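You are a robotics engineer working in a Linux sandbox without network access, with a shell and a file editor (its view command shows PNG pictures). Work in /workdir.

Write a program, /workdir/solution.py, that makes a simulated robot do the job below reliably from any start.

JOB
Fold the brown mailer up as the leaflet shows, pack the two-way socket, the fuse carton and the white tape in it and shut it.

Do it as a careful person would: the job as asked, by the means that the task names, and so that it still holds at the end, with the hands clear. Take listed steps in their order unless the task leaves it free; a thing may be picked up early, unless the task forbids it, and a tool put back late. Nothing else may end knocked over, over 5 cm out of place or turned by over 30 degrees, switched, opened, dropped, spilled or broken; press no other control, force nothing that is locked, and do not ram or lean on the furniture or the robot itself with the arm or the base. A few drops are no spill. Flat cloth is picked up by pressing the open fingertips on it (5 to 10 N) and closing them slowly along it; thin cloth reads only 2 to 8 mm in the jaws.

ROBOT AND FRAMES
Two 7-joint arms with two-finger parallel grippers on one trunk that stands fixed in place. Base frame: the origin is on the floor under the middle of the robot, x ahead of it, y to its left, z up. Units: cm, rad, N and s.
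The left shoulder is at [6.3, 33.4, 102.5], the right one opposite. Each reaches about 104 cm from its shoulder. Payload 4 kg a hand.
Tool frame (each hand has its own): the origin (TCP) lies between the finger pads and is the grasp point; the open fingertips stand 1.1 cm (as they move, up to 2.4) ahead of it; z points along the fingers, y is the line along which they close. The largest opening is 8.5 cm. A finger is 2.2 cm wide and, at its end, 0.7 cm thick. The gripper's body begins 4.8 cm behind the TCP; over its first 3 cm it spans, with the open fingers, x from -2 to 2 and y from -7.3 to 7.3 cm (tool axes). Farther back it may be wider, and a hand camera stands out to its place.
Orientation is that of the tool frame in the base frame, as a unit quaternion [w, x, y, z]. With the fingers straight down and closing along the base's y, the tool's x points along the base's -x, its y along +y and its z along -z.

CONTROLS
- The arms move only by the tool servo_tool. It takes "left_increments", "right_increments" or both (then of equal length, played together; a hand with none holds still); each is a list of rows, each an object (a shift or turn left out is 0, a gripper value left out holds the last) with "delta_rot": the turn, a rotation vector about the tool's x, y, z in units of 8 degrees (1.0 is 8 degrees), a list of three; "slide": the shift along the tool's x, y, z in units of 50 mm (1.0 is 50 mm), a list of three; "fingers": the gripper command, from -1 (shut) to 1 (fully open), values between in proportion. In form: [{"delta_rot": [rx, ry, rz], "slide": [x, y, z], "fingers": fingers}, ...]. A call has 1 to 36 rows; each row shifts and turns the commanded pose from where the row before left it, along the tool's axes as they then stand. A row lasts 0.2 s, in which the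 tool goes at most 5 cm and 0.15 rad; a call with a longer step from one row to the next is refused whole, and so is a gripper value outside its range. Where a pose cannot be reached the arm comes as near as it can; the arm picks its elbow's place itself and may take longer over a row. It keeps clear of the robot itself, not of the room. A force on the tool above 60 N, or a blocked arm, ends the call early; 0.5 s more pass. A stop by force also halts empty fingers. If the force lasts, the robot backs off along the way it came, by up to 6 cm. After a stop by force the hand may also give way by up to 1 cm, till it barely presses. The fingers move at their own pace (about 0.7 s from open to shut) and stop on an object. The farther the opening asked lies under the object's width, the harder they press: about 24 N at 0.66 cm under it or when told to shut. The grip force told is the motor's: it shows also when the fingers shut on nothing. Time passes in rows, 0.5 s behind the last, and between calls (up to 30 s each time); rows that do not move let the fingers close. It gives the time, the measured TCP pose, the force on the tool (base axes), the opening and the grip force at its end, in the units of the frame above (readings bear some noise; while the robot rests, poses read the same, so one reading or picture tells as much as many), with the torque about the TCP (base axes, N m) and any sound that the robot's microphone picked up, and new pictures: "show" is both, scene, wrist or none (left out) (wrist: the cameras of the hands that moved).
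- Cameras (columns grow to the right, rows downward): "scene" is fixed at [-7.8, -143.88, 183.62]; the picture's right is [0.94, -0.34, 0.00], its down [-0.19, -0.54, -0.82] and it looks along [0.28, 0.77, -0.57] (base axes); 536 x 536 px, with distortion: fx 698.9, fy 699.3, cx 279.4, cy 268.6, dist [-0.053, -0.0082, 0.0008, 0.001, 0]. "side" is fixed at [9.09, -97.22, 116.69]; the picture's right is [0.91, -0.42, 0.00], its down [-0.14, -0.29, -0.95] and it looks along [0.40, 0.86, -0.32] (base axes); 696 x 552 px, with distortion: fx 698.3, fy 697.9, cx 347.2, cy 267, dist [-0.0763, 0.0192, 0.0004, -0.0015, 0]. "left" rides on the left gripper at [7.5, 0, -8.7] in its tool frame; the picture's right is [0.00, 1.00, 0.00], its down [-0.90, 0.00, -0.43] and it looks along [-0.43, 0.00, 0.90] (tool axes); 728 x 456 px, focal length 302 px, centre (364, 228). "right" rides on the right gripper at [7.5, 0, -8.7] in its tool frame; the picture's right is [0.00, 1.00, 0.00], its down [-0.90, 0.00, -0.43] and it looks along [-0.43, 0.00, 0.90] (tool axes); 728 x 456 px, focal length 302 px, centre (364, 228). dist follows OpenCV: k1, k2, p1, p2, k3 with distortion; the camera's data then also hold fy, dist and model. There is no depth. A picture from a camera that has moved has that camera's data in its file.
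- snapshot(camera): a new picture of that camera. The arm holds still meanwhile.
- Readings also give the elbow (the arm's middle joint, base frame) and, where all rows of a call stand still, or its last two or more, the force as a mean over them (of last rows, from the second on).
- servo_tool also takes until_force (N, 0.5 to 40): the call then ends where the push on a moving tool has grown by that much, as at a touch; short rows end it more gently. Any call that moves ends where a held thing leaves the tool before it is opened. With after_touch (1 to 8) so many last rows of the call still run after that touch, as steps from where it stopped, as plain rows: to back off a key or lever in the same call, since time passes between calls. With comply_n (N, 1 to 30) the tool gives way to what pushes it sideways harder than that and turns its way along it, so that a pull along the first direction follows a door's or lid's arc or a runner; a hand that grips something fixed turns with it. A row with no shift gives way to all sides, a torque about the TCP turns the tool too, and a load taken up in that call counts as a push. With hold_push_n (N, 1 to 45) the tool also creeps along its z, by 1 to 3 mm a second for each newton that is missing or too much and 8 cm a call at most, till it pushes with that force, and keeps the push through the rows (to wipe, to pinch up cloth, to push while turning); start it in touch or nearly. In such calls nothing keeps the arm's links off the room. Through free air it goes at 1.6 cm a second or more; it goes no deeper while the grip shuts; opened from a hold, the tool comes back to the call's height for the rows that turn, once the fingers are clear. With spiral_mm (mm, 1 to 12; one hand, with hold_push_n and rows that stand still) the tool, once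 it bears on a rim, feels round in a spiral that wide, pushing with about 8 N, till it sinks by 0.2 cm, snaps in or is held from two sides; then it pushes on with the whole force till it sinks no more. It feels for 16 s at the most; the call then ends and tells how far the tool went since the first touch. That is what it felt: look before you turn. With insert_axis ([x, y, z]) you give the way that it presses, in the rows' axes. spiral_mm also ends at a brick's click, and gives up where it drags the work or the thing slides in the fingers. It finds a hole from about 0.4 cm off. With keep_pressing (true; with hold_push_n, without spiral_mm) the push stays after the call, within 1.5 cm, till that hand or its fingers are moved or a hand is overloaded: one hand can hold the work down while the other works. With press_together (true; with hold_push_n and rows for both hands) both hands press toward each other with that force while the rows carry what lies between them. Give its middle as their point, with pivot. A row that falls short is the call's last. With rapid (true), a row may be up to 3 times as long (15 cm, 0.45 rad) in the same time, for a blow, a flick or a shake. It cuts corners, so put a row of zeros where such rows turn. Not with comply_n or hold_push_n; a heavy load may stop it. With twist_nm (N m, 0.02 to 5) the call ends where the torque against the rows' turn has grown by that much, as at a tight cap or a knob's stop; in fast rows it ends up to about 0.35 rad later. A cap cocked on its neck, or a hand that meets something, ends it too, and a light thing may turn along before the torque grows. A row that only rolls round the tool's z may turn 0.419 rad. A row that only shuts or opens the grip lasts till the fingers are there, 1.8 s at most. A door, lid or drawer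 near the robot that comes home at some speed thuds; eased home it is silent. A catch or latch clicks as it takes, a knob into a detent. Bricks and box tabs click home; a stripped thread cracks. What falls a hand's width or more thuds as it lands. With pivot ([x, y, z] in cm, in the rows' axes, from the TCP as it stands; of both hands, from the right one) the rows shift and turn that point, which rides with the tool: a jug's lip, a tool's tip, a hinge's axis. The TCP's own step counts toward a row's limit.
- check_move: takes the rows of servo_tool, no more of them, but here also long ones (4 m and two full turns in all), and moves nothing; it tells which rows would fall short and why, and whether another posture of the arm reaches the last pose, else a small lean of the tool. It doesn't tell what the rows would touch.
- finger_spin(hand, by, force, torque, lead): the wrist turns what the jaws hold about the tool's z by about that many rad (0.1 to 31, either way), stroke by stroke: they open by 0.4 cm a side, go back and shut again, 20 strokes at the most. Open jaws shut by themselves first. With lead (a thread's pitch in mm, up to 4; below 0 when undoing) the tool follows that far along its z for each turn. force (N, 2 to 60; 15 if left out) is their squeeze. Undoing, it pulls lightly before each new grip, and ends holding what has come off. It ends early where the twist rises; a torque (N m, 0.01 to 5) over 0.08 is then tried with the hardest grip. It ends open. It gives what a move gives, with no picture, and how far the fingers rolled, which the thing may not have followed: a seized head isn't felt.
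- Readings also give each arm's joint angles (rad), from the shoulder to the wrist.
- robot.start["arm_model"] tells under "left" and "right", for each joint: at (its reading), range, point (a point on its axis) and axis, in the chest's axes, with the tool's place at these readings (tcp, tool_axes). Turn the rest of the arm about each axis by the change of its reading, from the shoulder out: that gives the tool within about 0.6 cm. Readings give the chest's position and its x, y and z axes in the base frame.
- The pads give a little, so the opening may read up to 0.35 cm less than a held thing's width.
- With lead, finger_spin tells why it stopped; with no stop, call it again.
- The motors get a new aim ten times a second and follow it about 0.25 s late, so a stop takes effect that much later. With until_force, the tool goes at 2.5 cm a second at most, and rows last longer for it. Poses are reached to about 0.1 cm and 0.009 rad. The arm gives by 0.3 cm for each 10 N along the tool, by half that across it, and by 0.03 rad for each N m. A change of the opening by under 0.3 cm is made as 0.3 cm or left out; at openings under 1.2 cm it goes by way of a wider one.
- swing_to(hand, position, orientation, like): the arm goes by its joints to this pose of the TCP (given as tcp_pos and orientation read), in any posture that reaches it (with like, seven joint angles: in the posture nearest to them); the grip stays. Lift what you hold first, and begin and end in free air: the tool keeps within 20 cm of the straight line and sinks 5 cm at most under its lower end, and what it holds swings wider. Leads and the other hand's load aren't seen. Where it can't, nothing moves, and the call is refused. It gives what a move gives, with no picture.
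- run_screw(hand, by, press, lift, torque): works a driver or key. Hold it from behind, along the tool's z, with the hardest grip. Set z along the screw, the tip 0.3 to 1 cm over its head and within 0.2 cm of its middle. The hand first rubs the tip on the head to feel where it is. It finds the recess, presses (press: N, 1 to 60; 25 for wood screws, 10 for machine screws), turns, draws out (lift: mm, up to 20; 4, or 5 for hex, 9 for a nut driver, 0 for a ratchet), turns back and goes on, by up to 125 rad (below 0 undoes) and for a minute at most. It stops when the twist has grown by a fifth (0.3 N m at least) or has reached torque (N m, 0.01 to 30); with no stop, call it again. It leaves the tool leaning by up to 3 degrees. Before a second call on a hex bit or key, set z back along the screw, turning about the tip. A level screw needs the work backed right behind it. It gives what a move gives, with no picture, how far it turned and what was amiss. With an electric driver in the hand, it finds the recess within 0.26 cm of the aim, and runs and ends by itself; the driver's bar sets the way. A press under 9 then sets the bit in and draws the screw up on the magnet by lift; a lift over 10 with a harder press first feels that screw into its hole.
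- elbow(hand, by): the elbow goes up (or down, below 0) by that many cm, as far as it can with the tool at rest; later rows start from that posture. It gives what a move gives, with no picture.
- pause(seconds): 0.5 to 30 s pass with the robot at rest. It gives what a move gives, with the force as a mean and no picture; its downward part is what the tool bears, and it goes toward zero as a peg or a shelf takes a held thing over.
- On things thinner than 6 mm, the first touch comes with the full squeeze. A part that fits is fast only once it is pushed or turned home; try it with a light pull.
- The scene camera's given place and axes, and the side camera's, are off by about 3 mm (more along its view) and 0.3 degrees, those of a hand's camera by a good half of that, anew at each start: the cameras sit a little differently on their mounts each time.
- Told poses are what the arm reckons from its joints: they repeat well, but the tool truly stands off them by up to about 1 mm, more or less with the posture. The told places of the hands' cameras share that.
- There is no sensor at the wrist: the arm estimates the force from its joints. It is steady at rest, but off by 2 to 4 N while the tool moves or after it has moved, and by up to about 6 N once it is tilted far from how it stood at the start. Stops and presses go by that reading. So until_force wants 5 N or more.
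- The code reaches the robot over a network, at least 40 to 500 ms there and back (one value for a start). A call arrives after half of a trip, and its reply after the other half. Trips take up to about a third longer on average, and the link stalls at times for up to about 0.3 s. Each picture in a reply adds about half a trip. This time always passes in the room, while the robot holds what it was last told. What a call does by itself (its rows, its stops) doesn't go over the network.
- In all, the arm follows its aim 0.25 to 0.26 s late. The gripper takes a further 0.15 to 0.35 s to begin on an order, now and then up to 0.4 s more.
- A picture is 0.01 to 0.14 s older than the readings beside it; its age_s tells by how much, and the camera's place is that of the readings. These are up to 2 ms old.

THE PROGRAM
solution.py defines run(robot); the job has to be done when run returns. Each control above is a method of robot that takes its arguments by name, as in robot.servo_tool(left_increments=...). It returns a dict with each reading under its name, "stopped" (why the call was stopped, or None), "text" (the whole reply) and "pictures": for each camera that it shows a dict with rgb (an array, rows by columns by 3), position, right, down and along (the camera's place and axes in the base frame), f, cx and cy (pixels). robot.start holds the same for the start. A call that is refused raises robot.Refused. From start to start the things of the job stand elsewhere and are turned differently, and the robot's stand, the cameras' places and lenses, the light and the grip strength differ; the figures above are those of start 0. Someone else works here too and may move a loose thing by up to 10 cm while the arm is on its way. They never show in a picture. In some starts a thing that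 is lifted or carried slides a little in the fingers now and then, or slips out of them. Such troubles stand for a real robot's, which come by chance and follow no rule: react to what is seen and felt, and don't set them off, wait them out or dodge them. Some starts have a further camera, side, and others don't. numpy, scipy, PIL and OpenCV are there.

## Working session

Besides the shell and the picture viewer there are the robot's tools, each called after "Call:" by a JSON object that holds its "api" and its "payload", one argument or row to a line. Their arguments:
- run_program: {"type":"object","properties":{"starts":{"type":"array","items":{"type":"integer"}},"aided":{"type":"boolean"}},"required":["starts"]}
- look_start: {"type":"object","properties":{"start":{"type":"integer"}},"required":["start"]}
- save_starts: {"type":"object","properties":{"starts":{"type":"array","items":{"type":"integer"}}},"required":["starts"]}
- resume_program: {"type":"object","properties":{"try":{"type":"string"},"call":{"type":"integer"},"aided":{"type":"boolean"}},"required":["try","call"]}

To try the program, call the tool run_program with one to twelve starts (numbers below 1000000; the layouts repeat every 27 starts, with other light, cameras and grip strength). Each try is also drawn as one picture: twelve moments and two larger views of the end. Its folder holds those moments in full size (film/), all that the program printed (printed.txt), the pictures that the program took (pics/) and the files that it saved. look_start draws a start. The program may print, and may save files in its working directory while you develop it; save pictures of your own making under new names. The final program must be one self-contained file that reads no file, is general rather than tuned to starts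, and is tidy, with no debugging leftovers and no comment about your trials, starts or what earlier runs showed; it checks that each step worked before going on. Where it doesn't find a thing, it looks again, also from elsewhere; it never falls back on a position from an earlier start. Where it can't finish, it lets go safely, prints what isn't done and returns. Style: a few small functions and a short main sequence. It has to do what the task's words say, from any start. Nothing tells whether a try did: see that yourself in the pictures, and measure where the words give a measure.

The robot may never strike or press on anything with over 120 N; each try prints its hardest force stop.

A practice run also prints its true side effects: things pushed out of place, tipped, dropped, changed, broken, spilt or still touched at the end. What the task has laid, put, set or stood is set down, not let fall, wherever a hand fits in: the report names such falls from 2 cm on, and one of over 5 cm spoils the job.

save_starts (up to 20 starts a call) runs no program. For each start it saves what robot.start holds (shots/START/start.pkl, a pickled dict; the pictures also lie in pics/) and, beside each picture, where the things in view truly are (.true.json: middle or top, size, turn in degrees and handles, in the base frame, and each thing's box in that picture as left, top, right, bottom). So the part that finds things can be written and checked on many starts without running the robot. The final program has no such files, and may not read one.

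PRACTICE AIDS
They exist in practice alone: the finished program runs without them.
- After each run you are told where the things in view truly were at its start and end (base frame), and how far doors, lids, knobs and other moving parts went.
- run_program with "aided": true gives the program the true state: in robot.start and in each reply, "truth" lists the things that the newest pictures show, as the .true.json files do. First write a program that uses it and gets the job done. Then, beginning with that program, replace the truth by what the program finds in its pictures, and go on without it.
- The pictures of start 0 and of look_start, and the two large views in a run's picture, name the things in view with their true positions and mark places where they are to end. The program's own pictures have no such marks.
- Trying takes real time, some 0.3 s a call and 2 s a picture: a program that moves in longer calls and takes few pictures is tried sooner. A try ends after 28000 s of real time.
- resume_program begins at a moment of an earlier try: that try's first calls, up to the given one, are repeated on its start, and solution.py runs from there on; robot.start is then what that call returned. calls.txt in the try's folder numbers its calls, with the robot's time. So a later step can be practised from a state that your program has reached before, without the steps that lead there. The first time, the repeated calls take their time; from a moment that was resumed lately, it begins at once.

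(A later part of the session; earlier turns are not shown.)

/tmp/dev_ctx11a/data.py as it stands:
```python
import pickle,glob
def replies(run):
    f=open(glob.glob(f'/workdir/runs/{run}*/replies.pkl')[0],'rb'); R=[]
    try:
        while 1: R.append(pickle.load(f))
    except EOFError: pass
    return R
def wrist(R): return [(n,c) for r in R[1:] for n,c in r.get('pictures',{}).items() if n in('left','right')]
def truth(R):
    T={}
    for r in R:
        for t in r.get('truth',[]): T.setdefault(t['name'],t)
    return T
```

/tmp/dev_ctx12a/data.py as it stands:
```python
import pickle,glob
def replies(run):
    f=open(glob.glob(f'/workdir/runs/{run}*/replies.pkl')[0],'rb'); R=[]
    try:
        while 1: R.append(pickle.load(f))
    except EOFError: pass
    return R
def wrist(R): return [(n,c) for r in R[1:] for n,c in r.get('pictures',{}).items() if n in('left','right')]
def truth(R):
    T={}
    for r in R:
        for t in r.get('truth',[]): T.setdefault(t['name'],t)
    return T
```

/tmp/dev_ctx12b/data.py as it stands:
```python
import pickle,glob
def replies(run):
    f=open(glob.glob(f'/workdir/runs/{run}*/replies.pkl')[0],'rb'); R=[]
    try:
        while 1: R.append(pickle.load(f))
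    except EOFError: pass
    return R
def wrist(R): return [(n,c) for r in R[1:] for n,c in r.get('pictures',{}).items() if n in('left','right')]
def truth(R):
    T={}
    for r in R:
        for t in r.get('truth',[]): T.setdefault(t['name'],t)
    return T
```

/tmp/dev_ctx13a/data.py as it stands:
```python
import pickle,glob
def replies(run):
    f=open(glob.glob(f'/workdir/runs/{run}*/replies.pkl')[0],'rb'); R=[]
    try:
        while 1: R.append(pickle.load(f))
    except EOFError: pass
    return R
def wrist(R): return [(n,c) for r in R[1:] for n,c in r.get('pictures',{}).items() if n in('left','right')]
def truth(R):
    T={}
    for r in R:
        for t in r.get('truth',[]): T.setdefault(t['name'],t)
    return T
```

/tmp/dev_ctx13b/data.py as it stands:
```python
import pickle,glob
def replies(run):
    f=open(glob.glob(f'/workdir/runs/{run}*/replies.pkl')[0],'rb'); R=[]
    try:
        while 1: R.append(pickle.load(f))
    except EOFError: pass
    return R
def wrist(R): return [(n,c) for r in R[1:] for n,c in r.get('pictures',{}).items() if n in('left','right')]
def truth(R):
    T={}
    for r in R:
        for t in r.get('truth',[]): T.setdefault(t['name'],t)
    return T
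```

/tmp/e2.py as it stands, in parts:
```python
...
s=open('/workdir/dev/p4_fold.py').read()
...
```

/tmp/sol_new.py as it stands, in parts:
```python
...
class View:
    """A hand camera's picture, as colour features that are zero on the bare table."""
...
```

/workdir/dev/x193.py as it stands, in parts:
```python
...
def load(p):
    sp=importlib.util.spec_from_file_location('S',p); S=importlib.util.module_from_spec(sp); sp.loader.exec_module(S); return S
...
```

```bash
cd /workdir; for d in runs/084_* runs/094_*; do echo $d $(grep -m3 -h "^prise " $d/printed.txt $d/log.txt 2>/dev/null | head -3 | tr '\n' '|'); done; python3 dev/fp.py '092_*' '093_*' '081_*' | head -50
```

```text
runs/084_start1092 prise 0 1.00 11.313986121060765|prise 0 0.24 3.32231291733868|prise 0.25 0.47 6.444669697982391|
runs/084_start1093 prise 0 0.73 10.011624449560463|prise 0 0.38 4.459155223468597|prise 0.25 0.61 7.674660574831872|
runs/084_start1094 prise 0 0.81 11.884191713490793|prise 0 0.56 8.4204829909028|prise 0 0.83 13.605655416696107|
runs/084_start1095 prise 0 1.02 12.896290026873706|prise 0 0.58 5.799858658091289|prise 0 0.92 14.5|
runs/084_start1096 prise 0 0.94 13.034021789737608|prise 0 0.50 7.089342500981271|prise 0 0.90 14.733168821555333|
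runs/084_start1098 prise 0 0.87 11.60585036867754|prise 0 0.27 3.3234140358072453|prise 0.25 0.50 6.23709353577337|
runs/084_start1099 prise 0 1.01 12.974997105544452|prise 0 0.51 6.917285002612131|prise 0 0.82 13.608046089950921|
runs/084_start1100 prise 0 0.85 13.544995502747213|prise 0 0.66 8.877966844406005|prise 0 1.00 17.441749635186014|
runs/084_start1101 prise 0 1.02 15.494928988563204|prise 0 0.50 5.831010207993099|prise 0 0.93 17.942723121023956|
runs/084_start1102 prise 0 0.99 13.186633811926287|prise 0 0.49 5.694729296526564|prise 0 0.94 14.30139852940088|
runs/084_start1103 prise 0 1.00 12.421130786258047|prise 0 0.37 4.1135625287772895|prise 0.25 0.61 7.842522446323914|
runs/084_start1104 prise 0 0.95 10.249573474059194|prise 0 0.39 5.762001177530213|prise 0.25 0.63 8.372283231906005|
runs/094_start192 prise 0 0.68 10.494787847995985|prise 0 0.86 13.1|prise 0 0.40 6.248572372572145|
runs/094_start193 prise 0 0.81 11.87860738574608|prise 0 0.23 0.0|prise 0.25 0.47 2.1|
```

```bash
cd /workdir; cat dev/p5_lay.py
```

```text
# ---------------------------------------------------------------- making room

FOLD_X, PIVOT_V, LID_ROOM = 44, 4.2, 2.8
UPRIGHT_REACH, FULL_REACH = 69.5, 85
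GRIP_Z, CARRY = {SOCKET: 0.65, CARTON: 0.65, TAPE: 0.95}, 2.7
HAND_ROOM = [(-25.5, 25.5, -13, 13), (-30.3, 30.3, -5, 4.5), (-33, 0, 13, 29), (0, 10, -19, 0), (-18, 18, 0, 29)]


def rectangle(u0, u1, v0, v1):
    return vec((u0, v0, 0), (u1, v0, 0), (u1, v1, 0), (u0, v1, 0))


def radius_of(name):
    return np.hypot(*SIZES[name][:2]) / 2 * (0.75 if name == TAPE else 1)


def inside_table(bare):
    """How far each cell lies inside the table's top, which is spanned by the large patches of it that lie bare."""
    grid = WORKPLACE
    labels = cv2.connectedComponents(np.uint8(bare))[1]
    large = bare & (np.bincount(labels.ravel())[labels] * grid.cell ** 2 > 150)
    top = grid.cover([cv2.convexHull(np.c_[grid.x[large], grid.y[large]].astype(np.float32))[:, 0]])
    return grid.distance(np.pad(~top[1:-1, 1:-1], 1, constant_values=True))


class Scene:
    """The blank, the items, the table's top (unless it is known) and the room that other things leave on it."""

    def __init__(self, views, inside):
        grid = WORKPLACE
        self.blank = find_blank(views)
        if not self.blank:
            raise Failed("the flat mailer is not in sight")
        covered = grid.distance(grid.cover(outlines(self.blank, {}))) < 1.5
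        bare = np.max([cv2.blur(view.on(view.table, grid, 0), (3, 3)) for view in views], 0) > 0.5
        bare = grid.distance(grid.distance(~bare) > 1) < 1.1
        labels = cv2.connectedComponents(np.uint8(bare | covered))[1]
        bare &= labels == grid.at(labels, self.blank.origin)
        self.inside = inside_table(bare) if inside is None else inside
        self.near_edge = grid.x[(self.inside > 0) & (np.abs(grid.y) < 10)].min()
        self.items = {name: find_item(views, name, allowed=self.inside > 0) for name in SIZES}
        for name, item in self.items.items():
            if not item:
                raise Failed(f"the {name} is not in sight")
            covered |= grid.away(item.origin) < 5.5
        others = (self.inside > 1.2) & ~bare & ~covered
        self.room = grid.distance(others & (cv2.blur(np.float32(others), (3, 3)) > 0.7))


def swept(frames):
    return WORKPLACE.cover([frame.points(folded(name, {})) for frame in frames for name in PANELS])


def plan_way(scene):
    """The frames through which the blank slides to a place where it can be folded, lid away from the robot."""
    start = scene.blank
    turn, least = wrap(-90 - start.yaw), min(0.8, scene.room[swept([start])].min())
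    # The finger that lifts the front wall must come down either well on the table or well off it.
    places = scene.near_edge + np.r_[7.4, 8, 13.5:max(FOLD_X + 3 - scene.near_edge, 0):0.5]
    room = {x: scene.room[swept([Frame(x, 0, TABLE, -90)])].min() for x in places}
    for x in sorted(places, key=lambda x: abs(x - FOLD_X) + 6 * max(LID_ROOM - room[x], 0)):
        if room[x] < LID_ROOM / 2:
            continue
        goal = vec(x + PIVOT_V, 0, TABLE)
        for bulge in (0, 3, 6, 9):
            way = []
            for k in np.linspace(0, 1, 16 + int(abs(turn) / 4)):
                pivot = goal + (1 - k) ** 2 * (start.points((0, PIVOT_V, 0)) - goal)
                about = Frame(pivot[0] - bulge * sin(180 * k), *pivot[1:], -90 - (1 - k) * turn)
                way.append(Frame(*about.points((0, -PIVOT_V, 0)), about.yaw))
            if scene.room[swept(way)].min() >= least:
                return way
    raise Failed("there is no room to fold the mailer")


def read_scene(job):
    """The scene and the blank's way through it, seen from one place after another until there is one."""
    for spread in SPREADS:
        try:
            scene = Scene(survey(job, spread), job.inside)
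            return scene, plan_way(scene)
        except Failed as error:
            trouble = error
    raise trouble


def in_box(job, item):
    return job.walled() and np.all(np.abs(job.box.local(item.origin)[:2]) < (SIDE_U, WALL_V))


def hover_in_box(job, side, name, item):
    """A hand over an item that lies in the box, closing about along the box."""
    turn = 0 if name == TAPE else wrap(item.yaw - job.box.yaw - 90, 180)
    opening = SIZES[name][1 if abs(turn) <= 45 else 0] + (0.6 if name == TAPE else 1.2)
    return pose(*item.origin[:2], TABLE + 9, (0, 0), job.box.yaw + 90 + 180 * side + wrap(turn, 90), opening)


def hover_pose(job, side, name, item, also, crosswise):
    """A hand over an item, its camera on the side with more room. Far off, it leans about its closing line."""
    def camera_room(heading):
        camera = item.origin[:2] + 8 * vec(cos(heading), sin(heading))
        return min(WORKPLACE.at(job.room, camera), camera[0] - 15, 12) - abs(heading - bearing) / 90
    far, bearing = job.arms.from_shoulder(side, item.origin)
    yaw, opening = bearing if name == TAPE else item.yaw, SIZES[name][1] + 2.4
    if far > UPRIGHT_REACH:
        crosswise = abs(wrap(yaw - bearing, 180)) > 45
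    if crosswise:
        yaw, opening = yaw + 90, 8.5
    bearings = vec(bearing, *[job.arms.from_shoulder(side, point)[1] for point in also])
    headings = [bearing + wrap(yaw + half - bearing) for half in (0, 180)]
    heading = max((h for h in headings if np.abs(h - bearings).max() < 155), key=camera_room)
    lean = max(far - UPRIGHT_REACH, 0) / -0.6 / cos(heading - bearing) * vec(cos(heading), sin(heading))
    return pose(*item.origin[:2], TABLE + 9, lean, heading, opening)


def corner_way(start, goal, z):
    """From above one place to above another, keeping near the robot, clear of what stands at the back."""
    far, near = (start, goal) if start[0] > goal[0] else (goal, start)
    return [vec(*start[:2], z, *start[3:]), vec(near[0], far[1], z, *near[3:]), vec(*goal[:2], z, *goal[3:])]


def look_closely(job, side, name):
    """The item under a hovering hand. Where it was just seen a faint match will do, as under a lamp's glare."""
    views, known = [job.view(side)], job.items[name].origin
    grid = around(known, 16)
    return (find_item(views, name, grid)
            or find_item(views, name, grid, allowed=grid.away(known) < 1.2, least=FAINT_SCORE))


def pick(job, side, name, also):
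    """Takes an item off the table, crosswise if a finger finds no room. False if it is not there or not held."""
    arms, crosswise = job.arms, False
    for _ in range(5):
        item = job.items[name]
        hover = (hover_in_box(job, side, name, item) if in_box(job, item)
                 else hover_pose(job, side, name, item, also, crosswise))
        if np.linalg.norm(arms.told[side][:2] - hover[:2]) > 12 or abs(arms.told[side][5] - hover[5]) > 30:
            arms.go(side, *corner_way(arms.told[side], hover, TABLE + 16))
        arms.go(side, hover)
        seen = look_closely(job, side, name)
        if not seen or arms.from_shoulder(side, seen.origin)[0] > FULL_REACH:
            return False
        job.items[name], turn = seen, 0 if name == TAPE else wrap(seen.yaw - item.yaw, 180)
        if np.linalg.norm(seen.origin - item.origin) > 1.2 or abs(turn) > 10:
            continue
        height = max(GRIP_Z[name], 0.15 + 1.1 * sin(np.hypot(*hover[3:5])))
        grip = pose(*seen.origin[:2], TABLE + height, hover[3:5], hover[5] + turn, hover[6])
        arms.go(side, shifted(grip, dz=2.8))
        if arms.go(side, grip, step=0.5, until_force=9):
            arms.go(side, *[shifted(grip, opening=0)] * 4)
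            lifted = shifted(grip, dz=CARRY, opening=0)
            if arms.reading(side, "width") > 1.2 and arms.go(side, lifted, step=1, carrying=True):
                return True
        else:
            crosswise = not crosswise
        arms.go(side, *[shifted(arms.told[side], opening=hover[6])] * 4)
    return False


def carry(job, side, name, goal):
    """Takes the held item low over the table to a place, round the other things. False if it is lost."""
    def effort(end):
        return grid.at(cost, np.linspace(end[:2], bends, 30)).mean(0) * np.linalg.norm(bends - end[:2], axis=1)
    grid, held = WORKPLACE, job.arms.told[side]
    far = grid.away(job.arms.kinematics[side].points[1])
    margins = [2 * (job.room - 10), 3 * (job.inside - 4), 2 * (UPRIGHT_REACH - far), 3 * (far - 30), 3 * (grid.x - 27)]
    margins += [grid.away(item.origin) - 9 for other, item in job.items.items() if other != name]
    cost, bends = 1 + np.sum(np.minimum(margins, 0) ** 2, 0), np.c_[grid.x[::4, ::4].ravel(), grid.y[::4, ::4].ravel()]
    bend = bends[np.argmin(effort(held) + effort(goal))]
    return job.arms.go(side, vec(*bend, *held[2:]), vec(*goal[:2], *held[2:]), step=2, carrying=True)


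def find_spot(job, scene, name, keep_out):
    """A hand, and a place out of the way to which it can take the item."""
    grid, item = WORKPLACE, scene.items[name]
    margins = [keep_out - radius_of(name) - 0.7, scene.room - 7, scene.inside - 2.5, grid.x - 27]
    margins += [grid.away(other.origin) - 9 for other in scene.items.values() if other is not item]
    sides = sorted(HANDS, key=lambda side: job.arms.from_shoulder(side, item.origin)[0])
    for side in sides:
        far = grid.away(job.arms.kinematics[side].points[1])
        margin = np.min(margins + [67 - far, far - 28], 0)
        if job.arms.from_shoulder(side, item.origin)[0] < FULL_REACH and margin.max() > 0:
            merit = np.minimum(margin, 0.8) + np.minimum(scene.inside, 6) / 4 - grid.away(item.origin) / 1e3
            cell = np.unravel_index(np.argmax(merit * (margin > 0)), far.shape)
            return side, vec(grid.x[cell], grid.y[cell])
    on_the_blank = [scene.blank.points((0, v, 0))[:2] for v in (0, 9, 18)]
    return sides[0], min(on_the_blank, key=lambda p: abs(p[0] - 40) + abs(p[1]))


def move_item(job, scene, name, keep_out):
    side, spot = find_spot(job, scene, name, keep_out)
    with trying(job):
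        if pick(job, side, name, [spot]) and carry(job, side, name, spot):
            set_down(job, side, shifted(job.arms.told[side], dz=-CARRY), 1.6)
    job.arms.go(side, shifted(job.arms.told[side], dz=8, opening=6))
    job.arms.go(side, *corner_way(job.arms.told[side], pose(38, -46 * side, 0, heading=0), TABLE + 20))


def in_corner(frame, corner, side, z=-0.25, gap=0):
    """The shut fingertips in a corner between a side wall and an ear."""
    along, across = abs(sin(frame.yaw)), abs(cos(frame.yaw))
    u, v = 14.75 + 1.1 * along + 0.65 * across + gap, 5.8 + 1.1 * across + 0.65 * along + gap
    return pose(*frame.points((side * corner[0] * u, side * corner[1] * v, z)), heading=-90 * side)


def choose_corner(arms, way):
    """The two opposite corners by which the hands take the blank farthest, and that part of the way."""
    def usable(corner):
        tips = np.array([[in_corner(frame, corner, side)[:2] for side in HANDS] for frame in way])
        slants = np.abs(np.degrees(np.arctan2(*((tips[:, 0] - tips[:, 1]) * (1, -1)).T)))
        reach = [max(arms.from_shoulder(side, tip)[0] for side, tip in zip(HANDS, both)) for both in tips]
        return np.argmin([*(slants < 72) & np.less(reach, UPRIGHT_REACH + 2), False]), -slants.max()
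    corner = max([(1, 1), (1, -1), (-1, 1), (-1, -1)], key=usable)
    return corner, way[:usable(corner)[0]]


def slide_blank(job, way):
    """Pushes the blank along its way with a fingertip in each of two opposite corners."""
    def tips(frames, *place):
        return {side: [in_corner(frame, corner, side, *place) for frame in frames] for side in HANDS}
    corner, way = choose_corner(job.arms, way)
    if len(way) < 2:
        raise Failed("the blank is out of reach")
    job.arms.move(tips(way[:1], 13, 1))
    start, _ = fit_mailer([job.view(side) for side in HANDS], way[0], {})
    if np.linalg.norm(start.origin - way[0].origin) > 1.5 or abs(start.yaw - way[0].yaw) > 4:
        return
    job.arms.move(tips([start], 1.2, 1))
    job.arms.move(tips([start], -0.25, 1), step=0.5)
    job.arms.move(tips([start, *way[1:]]), step=0.8)
    job.arms.move(tips(way[-1:], 0.3, 1))
    job.arms.move(tips(way[-1:], 8, 1), step=2)
    job.box = way[-1]


def lay_out(job):
    """Takes the items out of the way and slides the blank to where it is folded."""
    arms = job.arms
    arms.move({side: [pose(*arms.told[side][:2], 110, heading=arms.told[side][5])] for side in HANDS})
    for side in sorted(HANDS, key=lambda side: abs(arms.told[side][1])):
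        arms.swing(side, pose(48, -24 * side, 110, heading=0))
    for _ in range(16):
        scene, way = read_scene(job)
        job.room, job.inside, job.items = scene.room, scene.inside, scene.items
        keep_out = WORKPLACE.distance(swept(way) | WORKPLACE.cover([way[-1].points(rectangle(*r)) for r in HAND_ROOM]))
        in_the_way = [name for name, item in scene.items.items()
                      if WORKPLACE.at(keep_out, item.origin) < radius_of(name)
                      or min(arms.from_shoulder(side, item.origin)[0] for side in HANDS) > UPRIGHT_REACH - 0.5]
        if in_the_way:
            move_item(job, scene, in_the_way[0], keep_out)
        elif job.box and np.linalg.norm(scene.blank.origin - job.box.origin) < 1 and job.box.yaw == -90 \
                and abs(wrap(scene.blank.yaw + 90)) < 2.5:
            job.box = scene.blank
            return
        else:
            with trying(job):
                slide_blank(job, way)
            stand_by(job)
    raise Failed("the mailer could not be laid out")
```

```bash
cd /workdir; grep -n "def report" -A14 dev/d5.py dev/dbg.py | head -40; grep -h "score\|seen" runs/084_start1092/log.txt | cut -c1-170 | tail -14
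```

```text
dev/d5.py:23:def report(job,frame,seen,wanted,c,good):
dev/d5.py-24-    print(f'#{Dbg.n} LOOK','ok' if good else 'BAD',*[f'{short(n)}:{seen[n]:.0f}' for n in {'lid':0,**wanted}],f'{c:.2f} fit',err(frame,'brown mailer') or fr(frame),'box',err(job.box,'brown mailer') or fr(job.box),state())
dev/d5.py-25-    Dbg.box=job.box; Dbg.angles.update(wanted)
dev/d5.py-26-def begin(job):
dev/d5.py-27-    Dbg.quiet=True; Dbg.job=job
dev/d5.py-28-    if Dbg.dry: go_dry()
dev/d5.py-29-def go_dry():
dev/d5.py-30-    global find_item,fit_mailer,cover,offset_in_hand,lies_well
dev/d5.py-31-    Job.view=lambda s,side,**k:s.robot.snapshot(camera='x')
dev/d5.py-32-    def lay(job):
dev/d5.py-33-        job.arms.move({s:[pose(*job.arms.told[s][:2],110,heading=job.arms.told[s][5])] for s in HANDS})
dev/d5.py-34-        for s in sorted(HANDS,key=lambda s:abs(job.arms.told[s][1])): job.arms.swing(s,pose(48,-24*s,110,heading=0))
dev/d5.py-35-        stand_by(job); job.box=Dbg.box=Frame(float(os.environ.get('X',44)),0,72,-90); job.room=WORKPLACE.x*0+20
dev/d5.py-36-        job.items={SOCKET:Frame(*eval(os.environ.get('S','67,-23,72,100'))),CARTON:Frame(*eval(os.environ.get('C','50,-35,72,-60'))),TAPE:Frame(*eval(os.environ.get('T','70,37,72,0')))}
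dev/d5.py-37-    STEPS[0]=('lay',lay)
```

```bash
cd /workdir; cat dev/p3_see.py; cat dev/p6_pack.py dev/p6b_lid.py
```

```text
# ---------------------------------------------------------------- seeing

SOCKET, CARTON, TAPE = "two-way socket", "fuse carton", "white tape"
SIZES = {SOCKET: (6.2, 3.7, 2.1), CARTON: (6.6, 4.0, 1.8), TAPE: (4.6, 4.6, 1.8)}
SURE_SCORE, FAINT_SCORE = {SOCKET: 0.55, CARTON: 0.55, TAPE: 0.73}, 0.28


class Grid:
    """Square cells over a part of the table: x along the rows, y along the columns."""

    def __init__(self, low, high, cell):
        self.low, self.cell = vec(*low), cell
        self.x, self.y = np.mgrid[low[0]:high[0]:cell, low[1]:high[1]:cell]

    def points(self, height):
        return np.dstack([self.x, self.y, np.full(self.x.shape, TABLE + height)])

    def at(self, values, points):
        cells = np.clip(np.round((points[..., :2] - self.low) / self.cell), 0, vec(*values.shape) - 1).astype(int)
        return values[cells[..., 0], cells[..., 1]]

    def cover(self, outlines):
        return filled(self.x.shape, [((o[:, :2] - self.low) / self.cell)[:, ::-1] for o in outlines])

    def distance(self, mask):
        return cv2.distanceTransform((~mask).astype(np.uint8), cv2.DIST_L2, 5) * self.cell

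    def away(self, point):
        return np.hypot(self.x - point[0], self.y - point[1])


WORKPLACE = Grid((12, -60), (98, 64), 0.4)


def around(point, half, cell=0.25):
    return Grid(vec(*point[:2]) - half, vec(*point[:2]) + half + cell / 2, cell)


def filled(shape, outlines):
    mask = np.zeros(shape, np.uint8)
    for outline in outlines:
        cv2.fillPoly(mask, [np.round(np.clip(outline, -5e3, 5e3) * 16).astype(np.int32)], 1, shift=4)
    return mask > 0


class View:
    """A hand camera's picture, as colour features that are zero on the bare table."""

    def __init__(self, picture, opening):
        self.camera = picture
        r, g, b = np.log(picture["rgb"].astype(np.float32) + 8).transpose(2, 0, 1)
        down, across = np.indices(r.shape) - vec(picture["cy"], picture["cx"])[:, None, None]
        above_fingers = down < 17 + np.maximum(np.abs(across) - 20 - 14 * opening, 0) / 2
        self.clear = np.float32(above_fingers | (np.abs(across) < 10.5 * opening - 2) & (down < 150))
        green = cv2.GaussianBlur(g - (r + b) / 2, (0, 0), 2)
        lit = (self.clear > 0) & (g > np.log(35)) & (picture["rgb"][..., 0] < 252)
        table = lit & (green > np.percentile(green[lit], 88) - 0.025)
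        green, red, yellow, pale, blue = (f - np.median(f[table]) for f in (green, r - g, g - b, b + r - g, b - r))
        # Where the red channel has run full, the card is known by being yellower than the table.
        red = np.where(picture["rgb"][..., 0] > 245, np.maximum(red, 1.8 * yellow), red)
        self.table = np.float32(lit & (green > -0.04) & (np.abs(red) < 0.09))
        self.card = np.clip(np.minimum((red - 0.12) / 0.07, (0.38 - red) / 0.03), -1, 1) * self.clear
        self.look = np.dstack([np.clip(pale, -1.2, 1.2), np.clip(2 * blue - 0.5, 0, 1)]) * self.clear[..., None]

    def pixels(self, points):
        offset = points - self.camera["position"]
        depth = np.maximum(offset @ self.camera["along"], 0.5)
        return np.stack([self.camera[centre] + self.camera["f"] * (offset @ self.camera[axis]) / depth
                         for centre, axis in (("cx", "right"), ("cy", "down"))], -1)

    def on(self, feature, grid, height, outside=0):
        return cv2.remap(feature, self.pixels(grid.points(height)).astype(np.float32), None, cv2.INTER_LINEAR,
                         borderValue=outside)


def item_template(name, yaw, cell):
    """How an item's top looks in View.look, and the part of that which lies well inside its outline."""
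    length, width, _ = SIZES[name]
    count = int((length / 2 + 1.3) / cell)
    x, y = np.mgrid[-count:count + 1, -count:count + 1] * cell
    u, v = x * cos(yaw) + y * sin(yaw), y * cos(yaw) - x * sin(yaw)
    radius, blue = np.hypot(u, v), 0 * u
    outside = radius - width / 2 if name == TAPE else np.maximum(np.abs(u) - length / 2, np.abs(v) - width / 2)
    if name == SOCKET:
        pale = np.where(np.hypot(np.abs(u) - 1.38, np.abs(v) - 0.9) < 0.3, -0.8, 0.45)
    elif name == CARTON:
        letters = (np.abs(u) < 2.6) & (np.abs(v - 0.75) < 0.6)
        pale, blue = np.where(v < -0.5, 0.65, 0.2 + 0.25 * letters), (v > -0.5) * (0.9 - 0.55 * letters)
    else:
        pale = np.where(radius < 1.35, -0.8, 0.55)
    pale, blue = np.where(outside < 0, pale, -0.25 * np.exp(-2 * np.abs(outside))), blue * (outside < 0)
    return cv2.GaussianBlur(np.dstack([pale, blue]).astype(np.float32), (0, 0), 0.13 / cell), outside < -0.4


def match_item(view, name, grid, yaws, floor, allowed=True):
    """The best (score, x, y, yaw) of an item in a part of a picture. Its outline and its markings count alike."""
    seen = cv2.GaussianBlur(view.on(view.look, grid, floor + SIZES[name][2]), (0, 0), 0.13 / grid.cell)
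    seen += np.random.default_rng(0).normal(0, 0.03, seen.shape).astype(np.float32)
    matches = []
    for yaw in yaws[:1] if name == TAPE else yaws:
        template, inside = item_template(name, yaw, grid.cell)
        half = len(template) // 2
        scores = np.where(allowed, np.pad(cv2.matchTemplate(seen, template, cv2.TM_CCOEFF_NORMED), half), 0)
        i, j = np.unravel_index(scores.argmax(), scores.shape)
        patch = np.pad(seen, ((half, half), (half, half), (0, 0)))[i:i + len(template), j:j + len(template)]
        markings = cv2.matchTemplate(patch[inside][None], template[inside][None], cv2.TM_CCOEFF_NORMED).item()
        matches.append(((scores[i, j] + markings) / 2, grid.x[i, j], grid.y[i, j], yaw))
    return max(matches)


def find_item(views, name, grid=WORKPLACE, floor=0.0, allowed=True, least=None):
    """The item's frame in the picture that shows it best, or None."""
    matches = []
    for view in views:
        _, *place, yaw = match_item(view, name, grid, np.arange(0, 360, 12), floor, allowed)
        matches.append(match_item(view, name, around(place, 6, 0.1), yaw + np.arange(-10, 11, 2), floor))
    score, x, y, yaw = max(matches)
    return Frame(x, y, TABLE + floor, yaw) if score > (least or SURE_SCORE[name]) else None


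def outlines(frame, angles):
    """The faces of all panels, in the base frame."""
    return [frame.points(folded(name, angles, z=z)) for name in PANELS for z in (0, CARD)]


def cover(views, frame, angles):
    """How well the mailer's shape covers the brown in the pictures: (brown less other pixels, all pixels)."""
    shape = outlines(frame, angles)
    masks = [filled(view.card.shape, [view.pixels(o) for o in shape]) for view in views]
    return (sum(view.card[mask].sum() for view, mask in zip(views, masks)),
            sum(view.clear[mask].sum() for view, mask in zip(views, masks)))


def fit_mailer(views, frame, angles, free=()):
    """The frame and the angles of the free creases at which the mailer's shape fits the pictures best."""
    def changed(by):
        return (Frame(*(frame.origin + (*by[:2], 0)), frame.yaw + 4 * by[2]),
                {**angles, **{name: angles.get(name, 0) + 12 * turn for name, turn in zip(free, by[3:])}})

    def score(by):
        return cover(views, *changed(by))[0] - 15 * np.abs(by[3:]).sum()
    units = np.eye(3 + len(free))
    by, best = 0 * units[0], -np.inf
    for step, ways in [(0.8, units[:3]), (0.4, units[:3]), (0.2, units), (0.1, units),
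                       *[(step, units[3:]) for step in (9, 6.4, 3.2, 1.6)], *[(0.8 / 2 ** i, units) for i in range(5)]]:
        while True:
            near = [by, *(by + step * ways), *(by - step * ways)]
            top, trial = max(zip(map(score, near), near), key=lambda pair: pair[0])
            if top <= best:
                break
            by, best = trial, top
    return changed(by)


def find_blank(views):
    """The frame of the flat blank, or None."""
    grid, best = WORKPLACE, (-np.inf,)
    brown = sum(view.on(view.card, grid, CARD) for view in views)
    brown /= np.maximum(sum(view.on(view.clear, grid, CARD) for view in views), 1)
    patch = around((0, 0), 32, grid.cell)
    for yaw in range(-180, 180, 4):
        inside = patch.cover(outlines(Frame(0, 0, 0, yaw), {}))
        kernel = 2 * np.float32(inside) - (patch.distance(inside) < 2)
        score = cv2.filter2D(brown, -1, kernel, borderType=cv2.BORDER_CONSTANT)
        cell = np.unravel_index(score.argmax(), score.shape)
        best = max(best, (score[cell], grid.x[cell], grid.y[cell], yaw))
    frame, _ = fit_mailer(views, Frame(*best[1:3], TABLE, best[3]), {})
    score, area = cover(views, frame, {})
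    return frame if score > 0.7 * area else None


# ---------------------------------------------------------------- packing

SLOTS = {SOCKET: 1, CARTON: -1, TAPE: 0}
STAGE, FRONT_V, OVER_WALL = (22, -6), -11.5, 8.3


def held_squarely(job, side, name):
    return abs(job.arms.reading(side, "width") - SIZES[name][1]) < 0.6 and np.hypot(*job.arms.told[side][3:5]) < 3


def offset_in_hand(job, side, name):
    """How far the held item stands off the fingers' middle toward the camera, from how much table it hides."""
    hand, view, along = job.arms.told[side], job.view(side), np.arange(0.5, 7, 0.1)
    columns, rows = np.int32(view.pixels(hand[:3] + (0, 0, 0.35) + np.outer(along, axes_of(hand)[:, 0]))).T
    offset = along[0] + 0.1 * np.sum(view.table[rows, columns] < 0.5) - SIZES[name][0] / 2
    print('in hand', name, f'{offset:.2f}', Dbg.T and (vec(*Dbg.T[name]['centre']) - job.arms.measured(side)[:3]) @ axes_of(hand))  #dev
    return np.clip(offset, -1.5, 1.5) if abs(offset) > 0.7 else 0


def stage(job, side):
    """The free place beside the box where a hand turns what it holds."""
    return job.box.points((side * STAGE[0], STAGE[1], 0))


def lift_out(job, side):
    """Takes the held item out of the box over its front wall. False if it is lost."""
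    u, v, low, *grip = job.box.unplace(side, job.arms.told[side])
    way = [(u, v, OVER_WALL + 1), (u, FRONT_V, OVER_WALL + 1), (u, FRONT_V, low), (STAGE[0], FRONT_V, low)]
    return job.go(side, *[vec(*point, *grip) for point in way], step=2, carrying=True)


def put_in(job, side, name):
    """Sets the held item down in the box. If it is not held squarely, it is set down beside the box instead."""
    inside, square = in_box(job, job.items[name]), held_squarely(job, side, name)
    u, offset, way = 2.8 * side * SLOTS[name], 0, []
    if not (inside and square):
        if inside and not lift_out(job, side) or not carry(job, side, name, stage(job, side)):
            return False
        if not square:
            set_down(job, side, shifted(job.arms.told[side], dz=-CARRY), 1.6)
            return False
        offset, low, high = offset_in_hand(job, side, name), CARRY + GRIP_Z[name], OVER_WALL + GRIP_Z[name]
        way = [pose(*STAGE, low, heading=240), pose(15, FRONT_V + offset, low, heading=255),
               *[pose(u, v + offset, z, heading=270) for v, z in ((FRONT_V, low), (FRONT_V, high), (0.3, high))]]
    goal = pose(u, 0.3 + offset, CARD + GRIP_Z[name], heading=270)
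    if not job.go(side, *way, shifted(goal, dz=2.3), step=3.2, carrying=True):
        return False
    return set_down(job, side, job.box.place(side, goal), 0.8 if SLOTS[name] else 0.6)


def push_aside(job, side, name):
    """Makes room for the next item, stopping short of where the lid's wing comes."""
    def fingers(u, z):
        return pose(side * SLOTS[name] * u, 0.3, z, heading=270)
    job.go(side, fingers(0, 5), fingers(-1, 5), fingers(-1, 1))
    job.go(side, fingers(6.2 - SIZES[name][1], 1), fingers(1.5, 1), step=0.6)


def look_for(job, side, name):
    """The item's frame, seen from over the box or else from high over the table."""
    now = job.box.unplace(side, job.arms.told[side])
    job.go(side, vec(*now[:2], 14, *now[3:]))
    if np.hypot(*now[:2]) > 14 or now[5] < 200:
        job.park(side, None)
    item = None
    with trying(job):
        for u in (0, -5, 6):
            if not item:
                job.go(side, pose(u, 1.5, 14, heading=270, opening=6))
                item = find_item([job.view(side)], name, around(job.box.origin, 22), CARD)
    job.park(side, None)
    for spread in SPREADS:
        item = item or find_item(survey(job, spread), name, allowed=job.inside > 0)
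    if not item:
        raise Failed(f"the {name} is not in sight")
    return item


def lies_well(job, name, item):
    """Whether an item lies in the box, clear of where the lid's flaps come."""
    length, width = vec(*SIZES[name][:2]) / 2
    corners = rectangle(-length, length, -width, width)
    u, v, _ = job.box.local(Frame(*item.origin, job.box.yaw if name == TAPE else item.yaw).points(corners)).T
    return np.abs(u).max() < 8.3 and -5 < v.min() and v.max() < 6.5


def pack(job, name):
    job.room = np.minimum(job.room, WORKPLACE.distance(WORKPLACE.cover(outlines(job.box, job.angles))))
    for _ in range(7):
        item, laid = job.items[name], False
        side = min(HANDS, key=lambda side: job.arms.from_shoulder(side, item.origin)[0])
        if in_box(job, item):
            side = min(HANDS, key=lambda side: abs(hover_in_box(job, side, name, item)[5]))
        with trying(job):
            job.park(side, None, 6)
            laid = pick(job, side, name, [stage(job, side)]) and put_in(job, side, name)
            if laid and SLOTS[name]:
                push_aside(job, side, name)
        job.items[name] = look_for(job, side, name)
        stands_as(job, {})
        if (laid or not SLOTS[name]) and lies_well(job, name, job.items[name]):
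            return
    raise Failed(f"the {name} could not be packed")


# ---------------------------------------------------------------- the lid

def on_front(opening, out=0):
    return pose(-4 + out * sin(45), -WALL_V, 4.3 + out * cos(45), (45, 0), 180, opening)


def way_to_front(opening):
    return [pose(22, -9, 13, (20, 0), 180, opening), shifted(on_front(opening, 6), 4, -4, 2),
            on_front(opening, 6), on_front(opening)]


def pinch_front(job, side):
    """Holds the box by the far half of its front wall, which also squares it up."""
    job.park(side, 180, 3.5)
    job.go(side, *way_to_front(3.5))
    job.go(side, on_front(0), on_front(0), step=0.3)


def leave_front(job, side):
    job.go(side, on_front(2.5), *way_to_front(2.5)[::-1], step=2)


def fold_tuck(job):
    """Pinches the tuck flap from the side and turns it."""
    def grip(a, lid, opening=0, out=0):
        tip = (6.0 + out, LID + 3.5 * cos(a), 3.5 * sin(a))
        return lid_pose(lid, tip, (1, 0.15 * cos(a), 0.15 * sin(a)), (0, -sin(a), cos(a)), a + lid, opening)
    start = job.angle("tuck"), job.angle("lid")
    job.park(1, 0, 5.5)
    pinch_front(job, -1)
    job.go(1, shifted(grip(*start, 5.5, 12), dy=-8), grip(*start, 5.5, 9))
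    job.go(1, grip(*start, 5.5), grip(*start), grip(*start), step=2)
    Dbg.angles.update(lid=2, tuck=60)  #dev
    job.go(1, *[grip(a, a / 5 - 12) for a in arc(start[0], 108)], step=0.5)
    job.wait(4)
    job.go(1, *[grip(a, a / 5 - 12) for a in arc(108, 63)], step=0.6)
    Dbg.angles.update(lid=0, tuck=63)  #dev
    job.go(1, grip(63, 0, 2.5), grip(63, 0, 2.5), grip(63, 0, 2.5, 10), step=2)
    leave_front(job, -1)


def fold_wing(job, side):
    """One finger sweeps the wing round, the other backs the lid."""
    def sweep(a, r=4.2):
        gap = 0.15 + max(0.65 * cos(a), 1.3 * cos(a) - 0.65 * sin(a), 0)
        front = WALL_V - r * sin(a) + gap * cos(a)
        rear = max(front, WALL_V + np.interp(a, (85, 115), (1.3, 0.15)))
        return pose(WING_U + r * cos(a) + gap * sin(a), (front + rear) / 2, HINGE_Z + 4.6, (78, 0), 180, rear - front)
    start = shifted(sweep(0), dy=1.8)
    job.park(side, 180)
    pinch_front(job, -side)
    job.go(side, shifted(start, dx=10, dy=-4), shifted(start, dx=5))
    job.go(side, start, *map(sweep, arc(0, 157)), step=0.5)
    Dbg.angles["wing", side] = 155  #dev
    job.wait(10)
    job.go(side, *map(sweep, arc(157, 75)), step=0.6)
    Dbg.angles["wing", side] = 93  #dev
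    job.go(side, shifted(sweep(75), dx=10))
    leave_front(job, -side)


def shut_lid(job):
    """One finger swings the lid down, the other steers the tuck in behind the front wall."""
    def swinging(lid, gap=0):
        lean = max(1.1 * (lid - 30), 0)
        return pose(*on_lid(lid, 1, LID - 3, -0.15 - gap) - 4.25 * vec(0, cos(lean), -sin(lean)), (0, lean), 0, 8.5)

    def pressing(lid):
        return shifted(pose(*on_lid(lid, 1, LID - 3.6, -0.15), heading=0, opening=7.5), dy=-3.75)

    def astride(lid, tuck, r=3.9):
        rear = on_lid(lid, 1, LID - r, -0.15)
        front = on_lid(lid, 1, LID + r * cos(tuck) + 0.15 * sin(tuck), r * sin(tuck) - 0.15 * cos(tuck))
        return pose(*(rear + front) / 2, (0, 90 - lid - tuck / 2), 0, np.linalg.norm(rear - front))
    job.park(1, 15)
    job.hold(1, pose(10.4, -0.5, 5.9, (22, 0), 15), depth=1.3)
    job.park(-1, 0, 8.5)
    job.go(-1, shifted(swinging(0, 1.5), dx=18, dz=8), shifted(swinging(0, 1.5), dz=8))
    job.go(-1, swinging(0, 1.5), swinging(0, 0.5), step=2)
    job.go(-1, *map(swinging, arc(8, 50)), step=0.5)
    Dbg.angles.update(lid=50)  #dev
    job.go(-1, astride(50, 63), step=0.6)
    job.go(-1, *[astride(50, t) for t in arc(63, 121)], step=0.3)
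    Dbg.angles.update(lid=67, tuck=113)  #dev
    job.go(-1, *[astride(a, 121) for a in arc(50, 66)], step=0.3)
    job.go(-1, pressing(74), step=0.4)
    Dbg.angles.update(lid=90, tuck=90)  #dev
    job.go(-1, *map(pressing, arc(74, 91)), step=0.3, until_force=20)
    job.wait(10)
    job.arms.go(-1, shifted(job.arms.told[-1], dz=6), step=0.3)
    job.park(-1, 60)
    job.let_go(1)
    job.park(1, 60)
```

```bash
cd /workdir; grep -h "LOOK" runs/084_start1092/log.txt runs/084_start1092/printed.txt 2>/dev/null | cut -c1-150 | tail -18; echo; for d in runs/084_* runs/094_*; do echo $d $(cat $d/log.txt $d/printed.txt 2>/dev/null | grep LOOK | sed -E 's/.* (-?[0-9]\.[0-9]{2}) fit.*/\1/' | tr '\n' ' '); done
```

```text
#104 LOOK ok lid:0 front:91 rfe:-18 lfe:-21 0.94 fit  e(0.05,-0.01,1.2) box  e(-0.00,0.44,-1.0) M(0.0,0.0) y0 fw=89 lfe=-20 rfe=-20
#149 LOOK ok lid:4 back:89 lw:14 rbe:-21 lbe:-20 0.87 fit  e(0.01,0.15,1.0) box  e(0.26,-0.25,1.2) M(0.2,-0.3) y-1 lbe=-22 lfe=-19 lwing=14 rbe=-22 rf
#175 LOOK ok lid:-13 front:98 rfe:88 rbe:88 0.94 fit  e(0.06,0.10,0.8) box  e(0.01,0.15,1.0) M(0.1,-0.0) y-1 lfe=-19 lwing=14 rbe=87 rfe=88
#201 LOOK ok lid:-8 front:100 lfe:88 lbe:88 0.94 fit  e(0.01,0.15,0.8) box  e(0.06,0.10,0.8) M(0.1,-0.1) y-1 lfe=88 lwing=14 rbe=87 rfe=88
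#226 LOOK ok lid:-14 front:100 lw:-1 0.93 fit  e(0.11,0.05,0.8) box  e(0.01,0.15,0.8) M(0.1,-0.0) y-1 lfe=88 lwing=-3 rbe=87 rfe=88
#267 LOOK ok lid:-13 ro:106 rt:90 ri:90 0.90 fit  e(0.30,0.05,1.4) box  e(0.10,0.15,-0.2) M(-0.1,-0.1) y0 lbe=85 lfe=88 lwing=-3 rfe=90 riw=87 row=90 
#308 LOOK ok lid:-13 lo:87 lt:90 li:90 0.86 fit  e(0.01,0.07,2.0) box  e(-0.19,-0.03,0.4) M(0.3,0.2) y-0 lbe=90 lfe=90 liw=86 lwing=-3 low=90 lwt=93 r
#330 LOOK ok lid:-13 0.77 fit  e(0.20,-0.03,1.2) box  e(-0.20,0.07,0.0) M(0.6,8.2) y-4 lfe=90 liw=88 lwing=-3 low=90 lwt=92 rbe=90 rfe=90 riw=87 row=9
#362 LOOK ok lid:-12 0.74 fit  e(0.20,-0.03,1.2) box  e(-0.20,0.07,0.0) M(0.1,0.2) y0 lfe=90 liw=88 lwing=-3 low=90 lwt=92 rbe=90 rfe=90 riw=87 row=90
#393 LOOK ok lid:-12 0.69 fit  e(0.20,0.07,1.6) box  e(-0.20,0.07,0.0) M(0.1,0.2) y0 lfe=90 liw=88 lwing=-3 low=90 lwt=92 rbe=90 rfe=90 riw=87 row=90 
#422 LOOK ok lid:-13 0.67 fit  e(0.20,0.07,1.6) box  e(-0.20,0.07,0.0) M(0.1,0.2) y0 lfe=90 liw=88 lwing=-3 low=90 lwt=92 rbe=90 rfe=90 riw=87 row=90 
#446 LOOK ok lid:3 tuck:55 0.56 fit  e(-0.05,0.07,1.8) box  e(-0.10,0.07,0.0) M(0.1,0.1) y0 lfe=90 liw=88 lwing=-3 low=90 lwt=91 rbe=90 rfe=90 riw=88 
#455 LOOK ok lid:0 tuck:63 0.63 fit  e(-0.40,0.37,0.2) box  e(-0.10,0.07,0.0) M(0.1,0.1) y0 
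#479 LOOK ok lid:2 rw:92 0.57 fit  e(0.10,0.17,1.8) box  e(0.00,0.17,0.0) M(0.2,-0.0) y0 lbe=90 lfe=90 liw=88 lwing=-3 low=90 lwt=91 rfe=90 riw=88 rwi
#488 LOOK ok lid:0 rw:88 0.65 fit  e(-0.25,0.47,0.6) box  e(0.00,0.17,0.0) M(0.2,-0.0) y0 
#512 LOOK BAD lid:1 lw:57 0.60 fit  e(0.00,0.12,2.0) box  e(0.00,0.17,0.0) M(0.2,-0.0) y0 lfe=90 liw=88 lwing=92 low=90 lwt=91 rbe=90 rfe=90 riw=88 rw
#536 LOOK ok lid:1 lw:72 0.60 fit  e(0.10,0.12,1.6) box  e(0.00,0.17,0.0) M(0.2,-0.0) y0 lfe=90 liw=88 lwing=92 low=90 lwt=91 rbe=90 rfe=90 riw=88 rwi
#569 LOOK ok lid:87 tuck:90 0.87 fit  e(0.10,0.17,2.4) box  e(0.00,0.17,0.0) M(0.2,-0.0) y0 lfe=90 liw=89 lwing=92 low=90 lwt=91 rbe=90 rfe=90 riw=88 

runs/084_start1092 0.94 0.87 0.94 0.94 0.93 0.90 0.86 0.77 0.74 0.69 0.67 0.56 0.63 0.57 0.65 0.60 0.60 0.87
runs/084_start1093 0.96 0.95 0.95 0.97 0.97 0.64 0.75
runs/084_start1094 0.98 0.97 0.98 0.97 0.98 0.97 0.96 0.93 0.91 0.85 0.86 0.81 0.84 0.86 0.91
runs/084_start1095 0.98 0.97 0.97 0.98 0.98 0.98 0.98 0.95 0.92 0.86 0.84 0.80 0.84 0.86 0.94
runs/084_start1096 0.97 0.96 0.96 0.96 0.97 0.96 0.96 0.93 0.90 0.91 0.84 0.82 0.77 0.79 0.80 0.88
runs/084_start1098 0.96 0.95 0.95 0.96 0.96 0.95 0.93 0.94 0.91 0.83 0.80 0.75 0.78 0.80 0.91
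runs/084_start1099 0.97 0.96 0.96 0.96 0.97 0.96 0.95 0.92 0.90 0.86 0.84 0.77 0.80 0.82 0.90
runs/084_start1100 0.99 0.97 0.98 0.98 0.98 0.97 0.97 0.93 0.90 0.84 0.82 0.78 0.79 0.82 0.91
runs/084_start1101 0.97 0.96 0.97 0.96 0.97 0.96 0.95 0.91 0.90 0.87 0.85 0.82 0.83 0.85 0.91
runs/084_start1102 0.97 0.96 0.96 0.97 0.97 0.97 0.96 0.95 0.93 0.92 0.89 0.89 0.82 0.80 0.78 0.79 0.82 0.90
runs/084_start1103 0.97 0.97 0.97 0.97 0.98 0.97 0.97 0.95 0.91 0.84 0.81 0.78 0.80 0.81 0.90
runs/084_start1104 0.96 0.96 0.97 0.97 0.97 0.96 0.94 0.95 0.92 0.84 0.81 0.78 0.81 0.82 0.93
runs/094_start192 0.95 0.95 0.90 0.91 0.90 0.92 0.91 0.88 0.86 0.84 0.79 0.77 0.67 0.69 0.71 0.90
runs/094_start193 0.94 0.95 0.96 0.95 0.96 0.97 0.95 0.93 0.93 0.93 0.88 0.80 0.78 0.70 0.73 0.76 0.89
```

```bash
cd /workdir; ls runs/084_start1092 runs/084_start1092/pics | head -20; ls runs/084_start1092/pics | grep png | tail -22; sed -n 1,40p dev/data.py; cat dev/lk.py | head -30
```

```text
runs/084_start1092:
calls.txt
film
film.png
log.txt
pics
printed.txt
replies.pkl
solution.py

runs/084_start1092/pics:
000_left.json
000_left.png
000_right.json
000_right.png
000_scene.json
000_scene.png
000_side.json
000_side.png
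007_right.json
506_right.png
507_left.png
528_right.png
529_left.png
531_right.png
532_left.png
537_right.png
538_left.png
540_right.png
541_left.png
562_right.png
563_left.png
565_right.png
566_left.png
587_right.png
588_left.png
590_right.png
591_left.png
621_right.png
622_left.png
624_right.png
625_left.png
import pickle,glob
def replies(run):
    f=open(glob.glob(f'/workdir/runs/{run}*/replies.pkl')[0],'rb'); R=[]
    try:
        while 1: R.append(pickle.load(f))
    except EOFError: pass
    return R
def wrist(R): return [(n,c) for r in R[1:] for n,c in r.get('pictures',{}).items() if n in('left','right')]
def truth(R):
    T={}
    for r in R:
        for t in r.get('truth',[]): T.setdefault(t['name'],t)
    return T
import glob,re,sys,collections
D=collections.defaultdict(list)
for pat in sys.argv[1:]:
  for d in sorted(glob.glob(f'/workdir/runs/{pat}*/log.txt')):
    for l in open(d):
        m=re.match(r'#\d+ LOOK (ok|BAD) (.*) ([\d.]+) fit\s+e?\((.*?)\)',l)
        if m:
            a=dict((k,int(v)) for k,v in (x.split(':') for x in m[2].split()))
            D[' '.join(a)].append((a['lid'],float(m[3]),m[1],d.split('/')[3]))
for k,v in D.items():
    print(k,len(v),'\n  lid',sorted(x[0] for x in v),'\n  cov',*sorted(round(100*x[1]) for x in v))
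```

```bash
cd /workdir; cat > /tmp/v.py <<'E'
import sys,json,numpy as np,cv2
sys.path.insert(0,'/workdir')
import importlib.util
sp=importlib.util.spec_from_file_location('s','/tmp/sol_new.py'); s=importlib.util.module_from_spec(sp); sp.loader.exec_module(s)
rows=[]
for n in sys.argv[2:]:
    p=f'/workdir/runs/{sys.argv[1]}/pics/{n}'
    im=cv2.imread(p+'.png'); c=json.load(open(p+'.json'))
    pic=dict(rgb=im[...,::-1],cx=364,cy=228,f=302)
    v=s.View(pic,0)
    m=np.uint8((v.card+1)*127)
    rows.append(np.hstack([im,cv2.cvtColor(m,cv2.COLOR_GRAY2BGR)])[:300])
cv2.imwrite('/tmp/v.png',np.vstack(rows))
E
python3 /tmp/v.py 084_start1092 562_right 563_left 565_right 566_left
```

```text
(no output)
```

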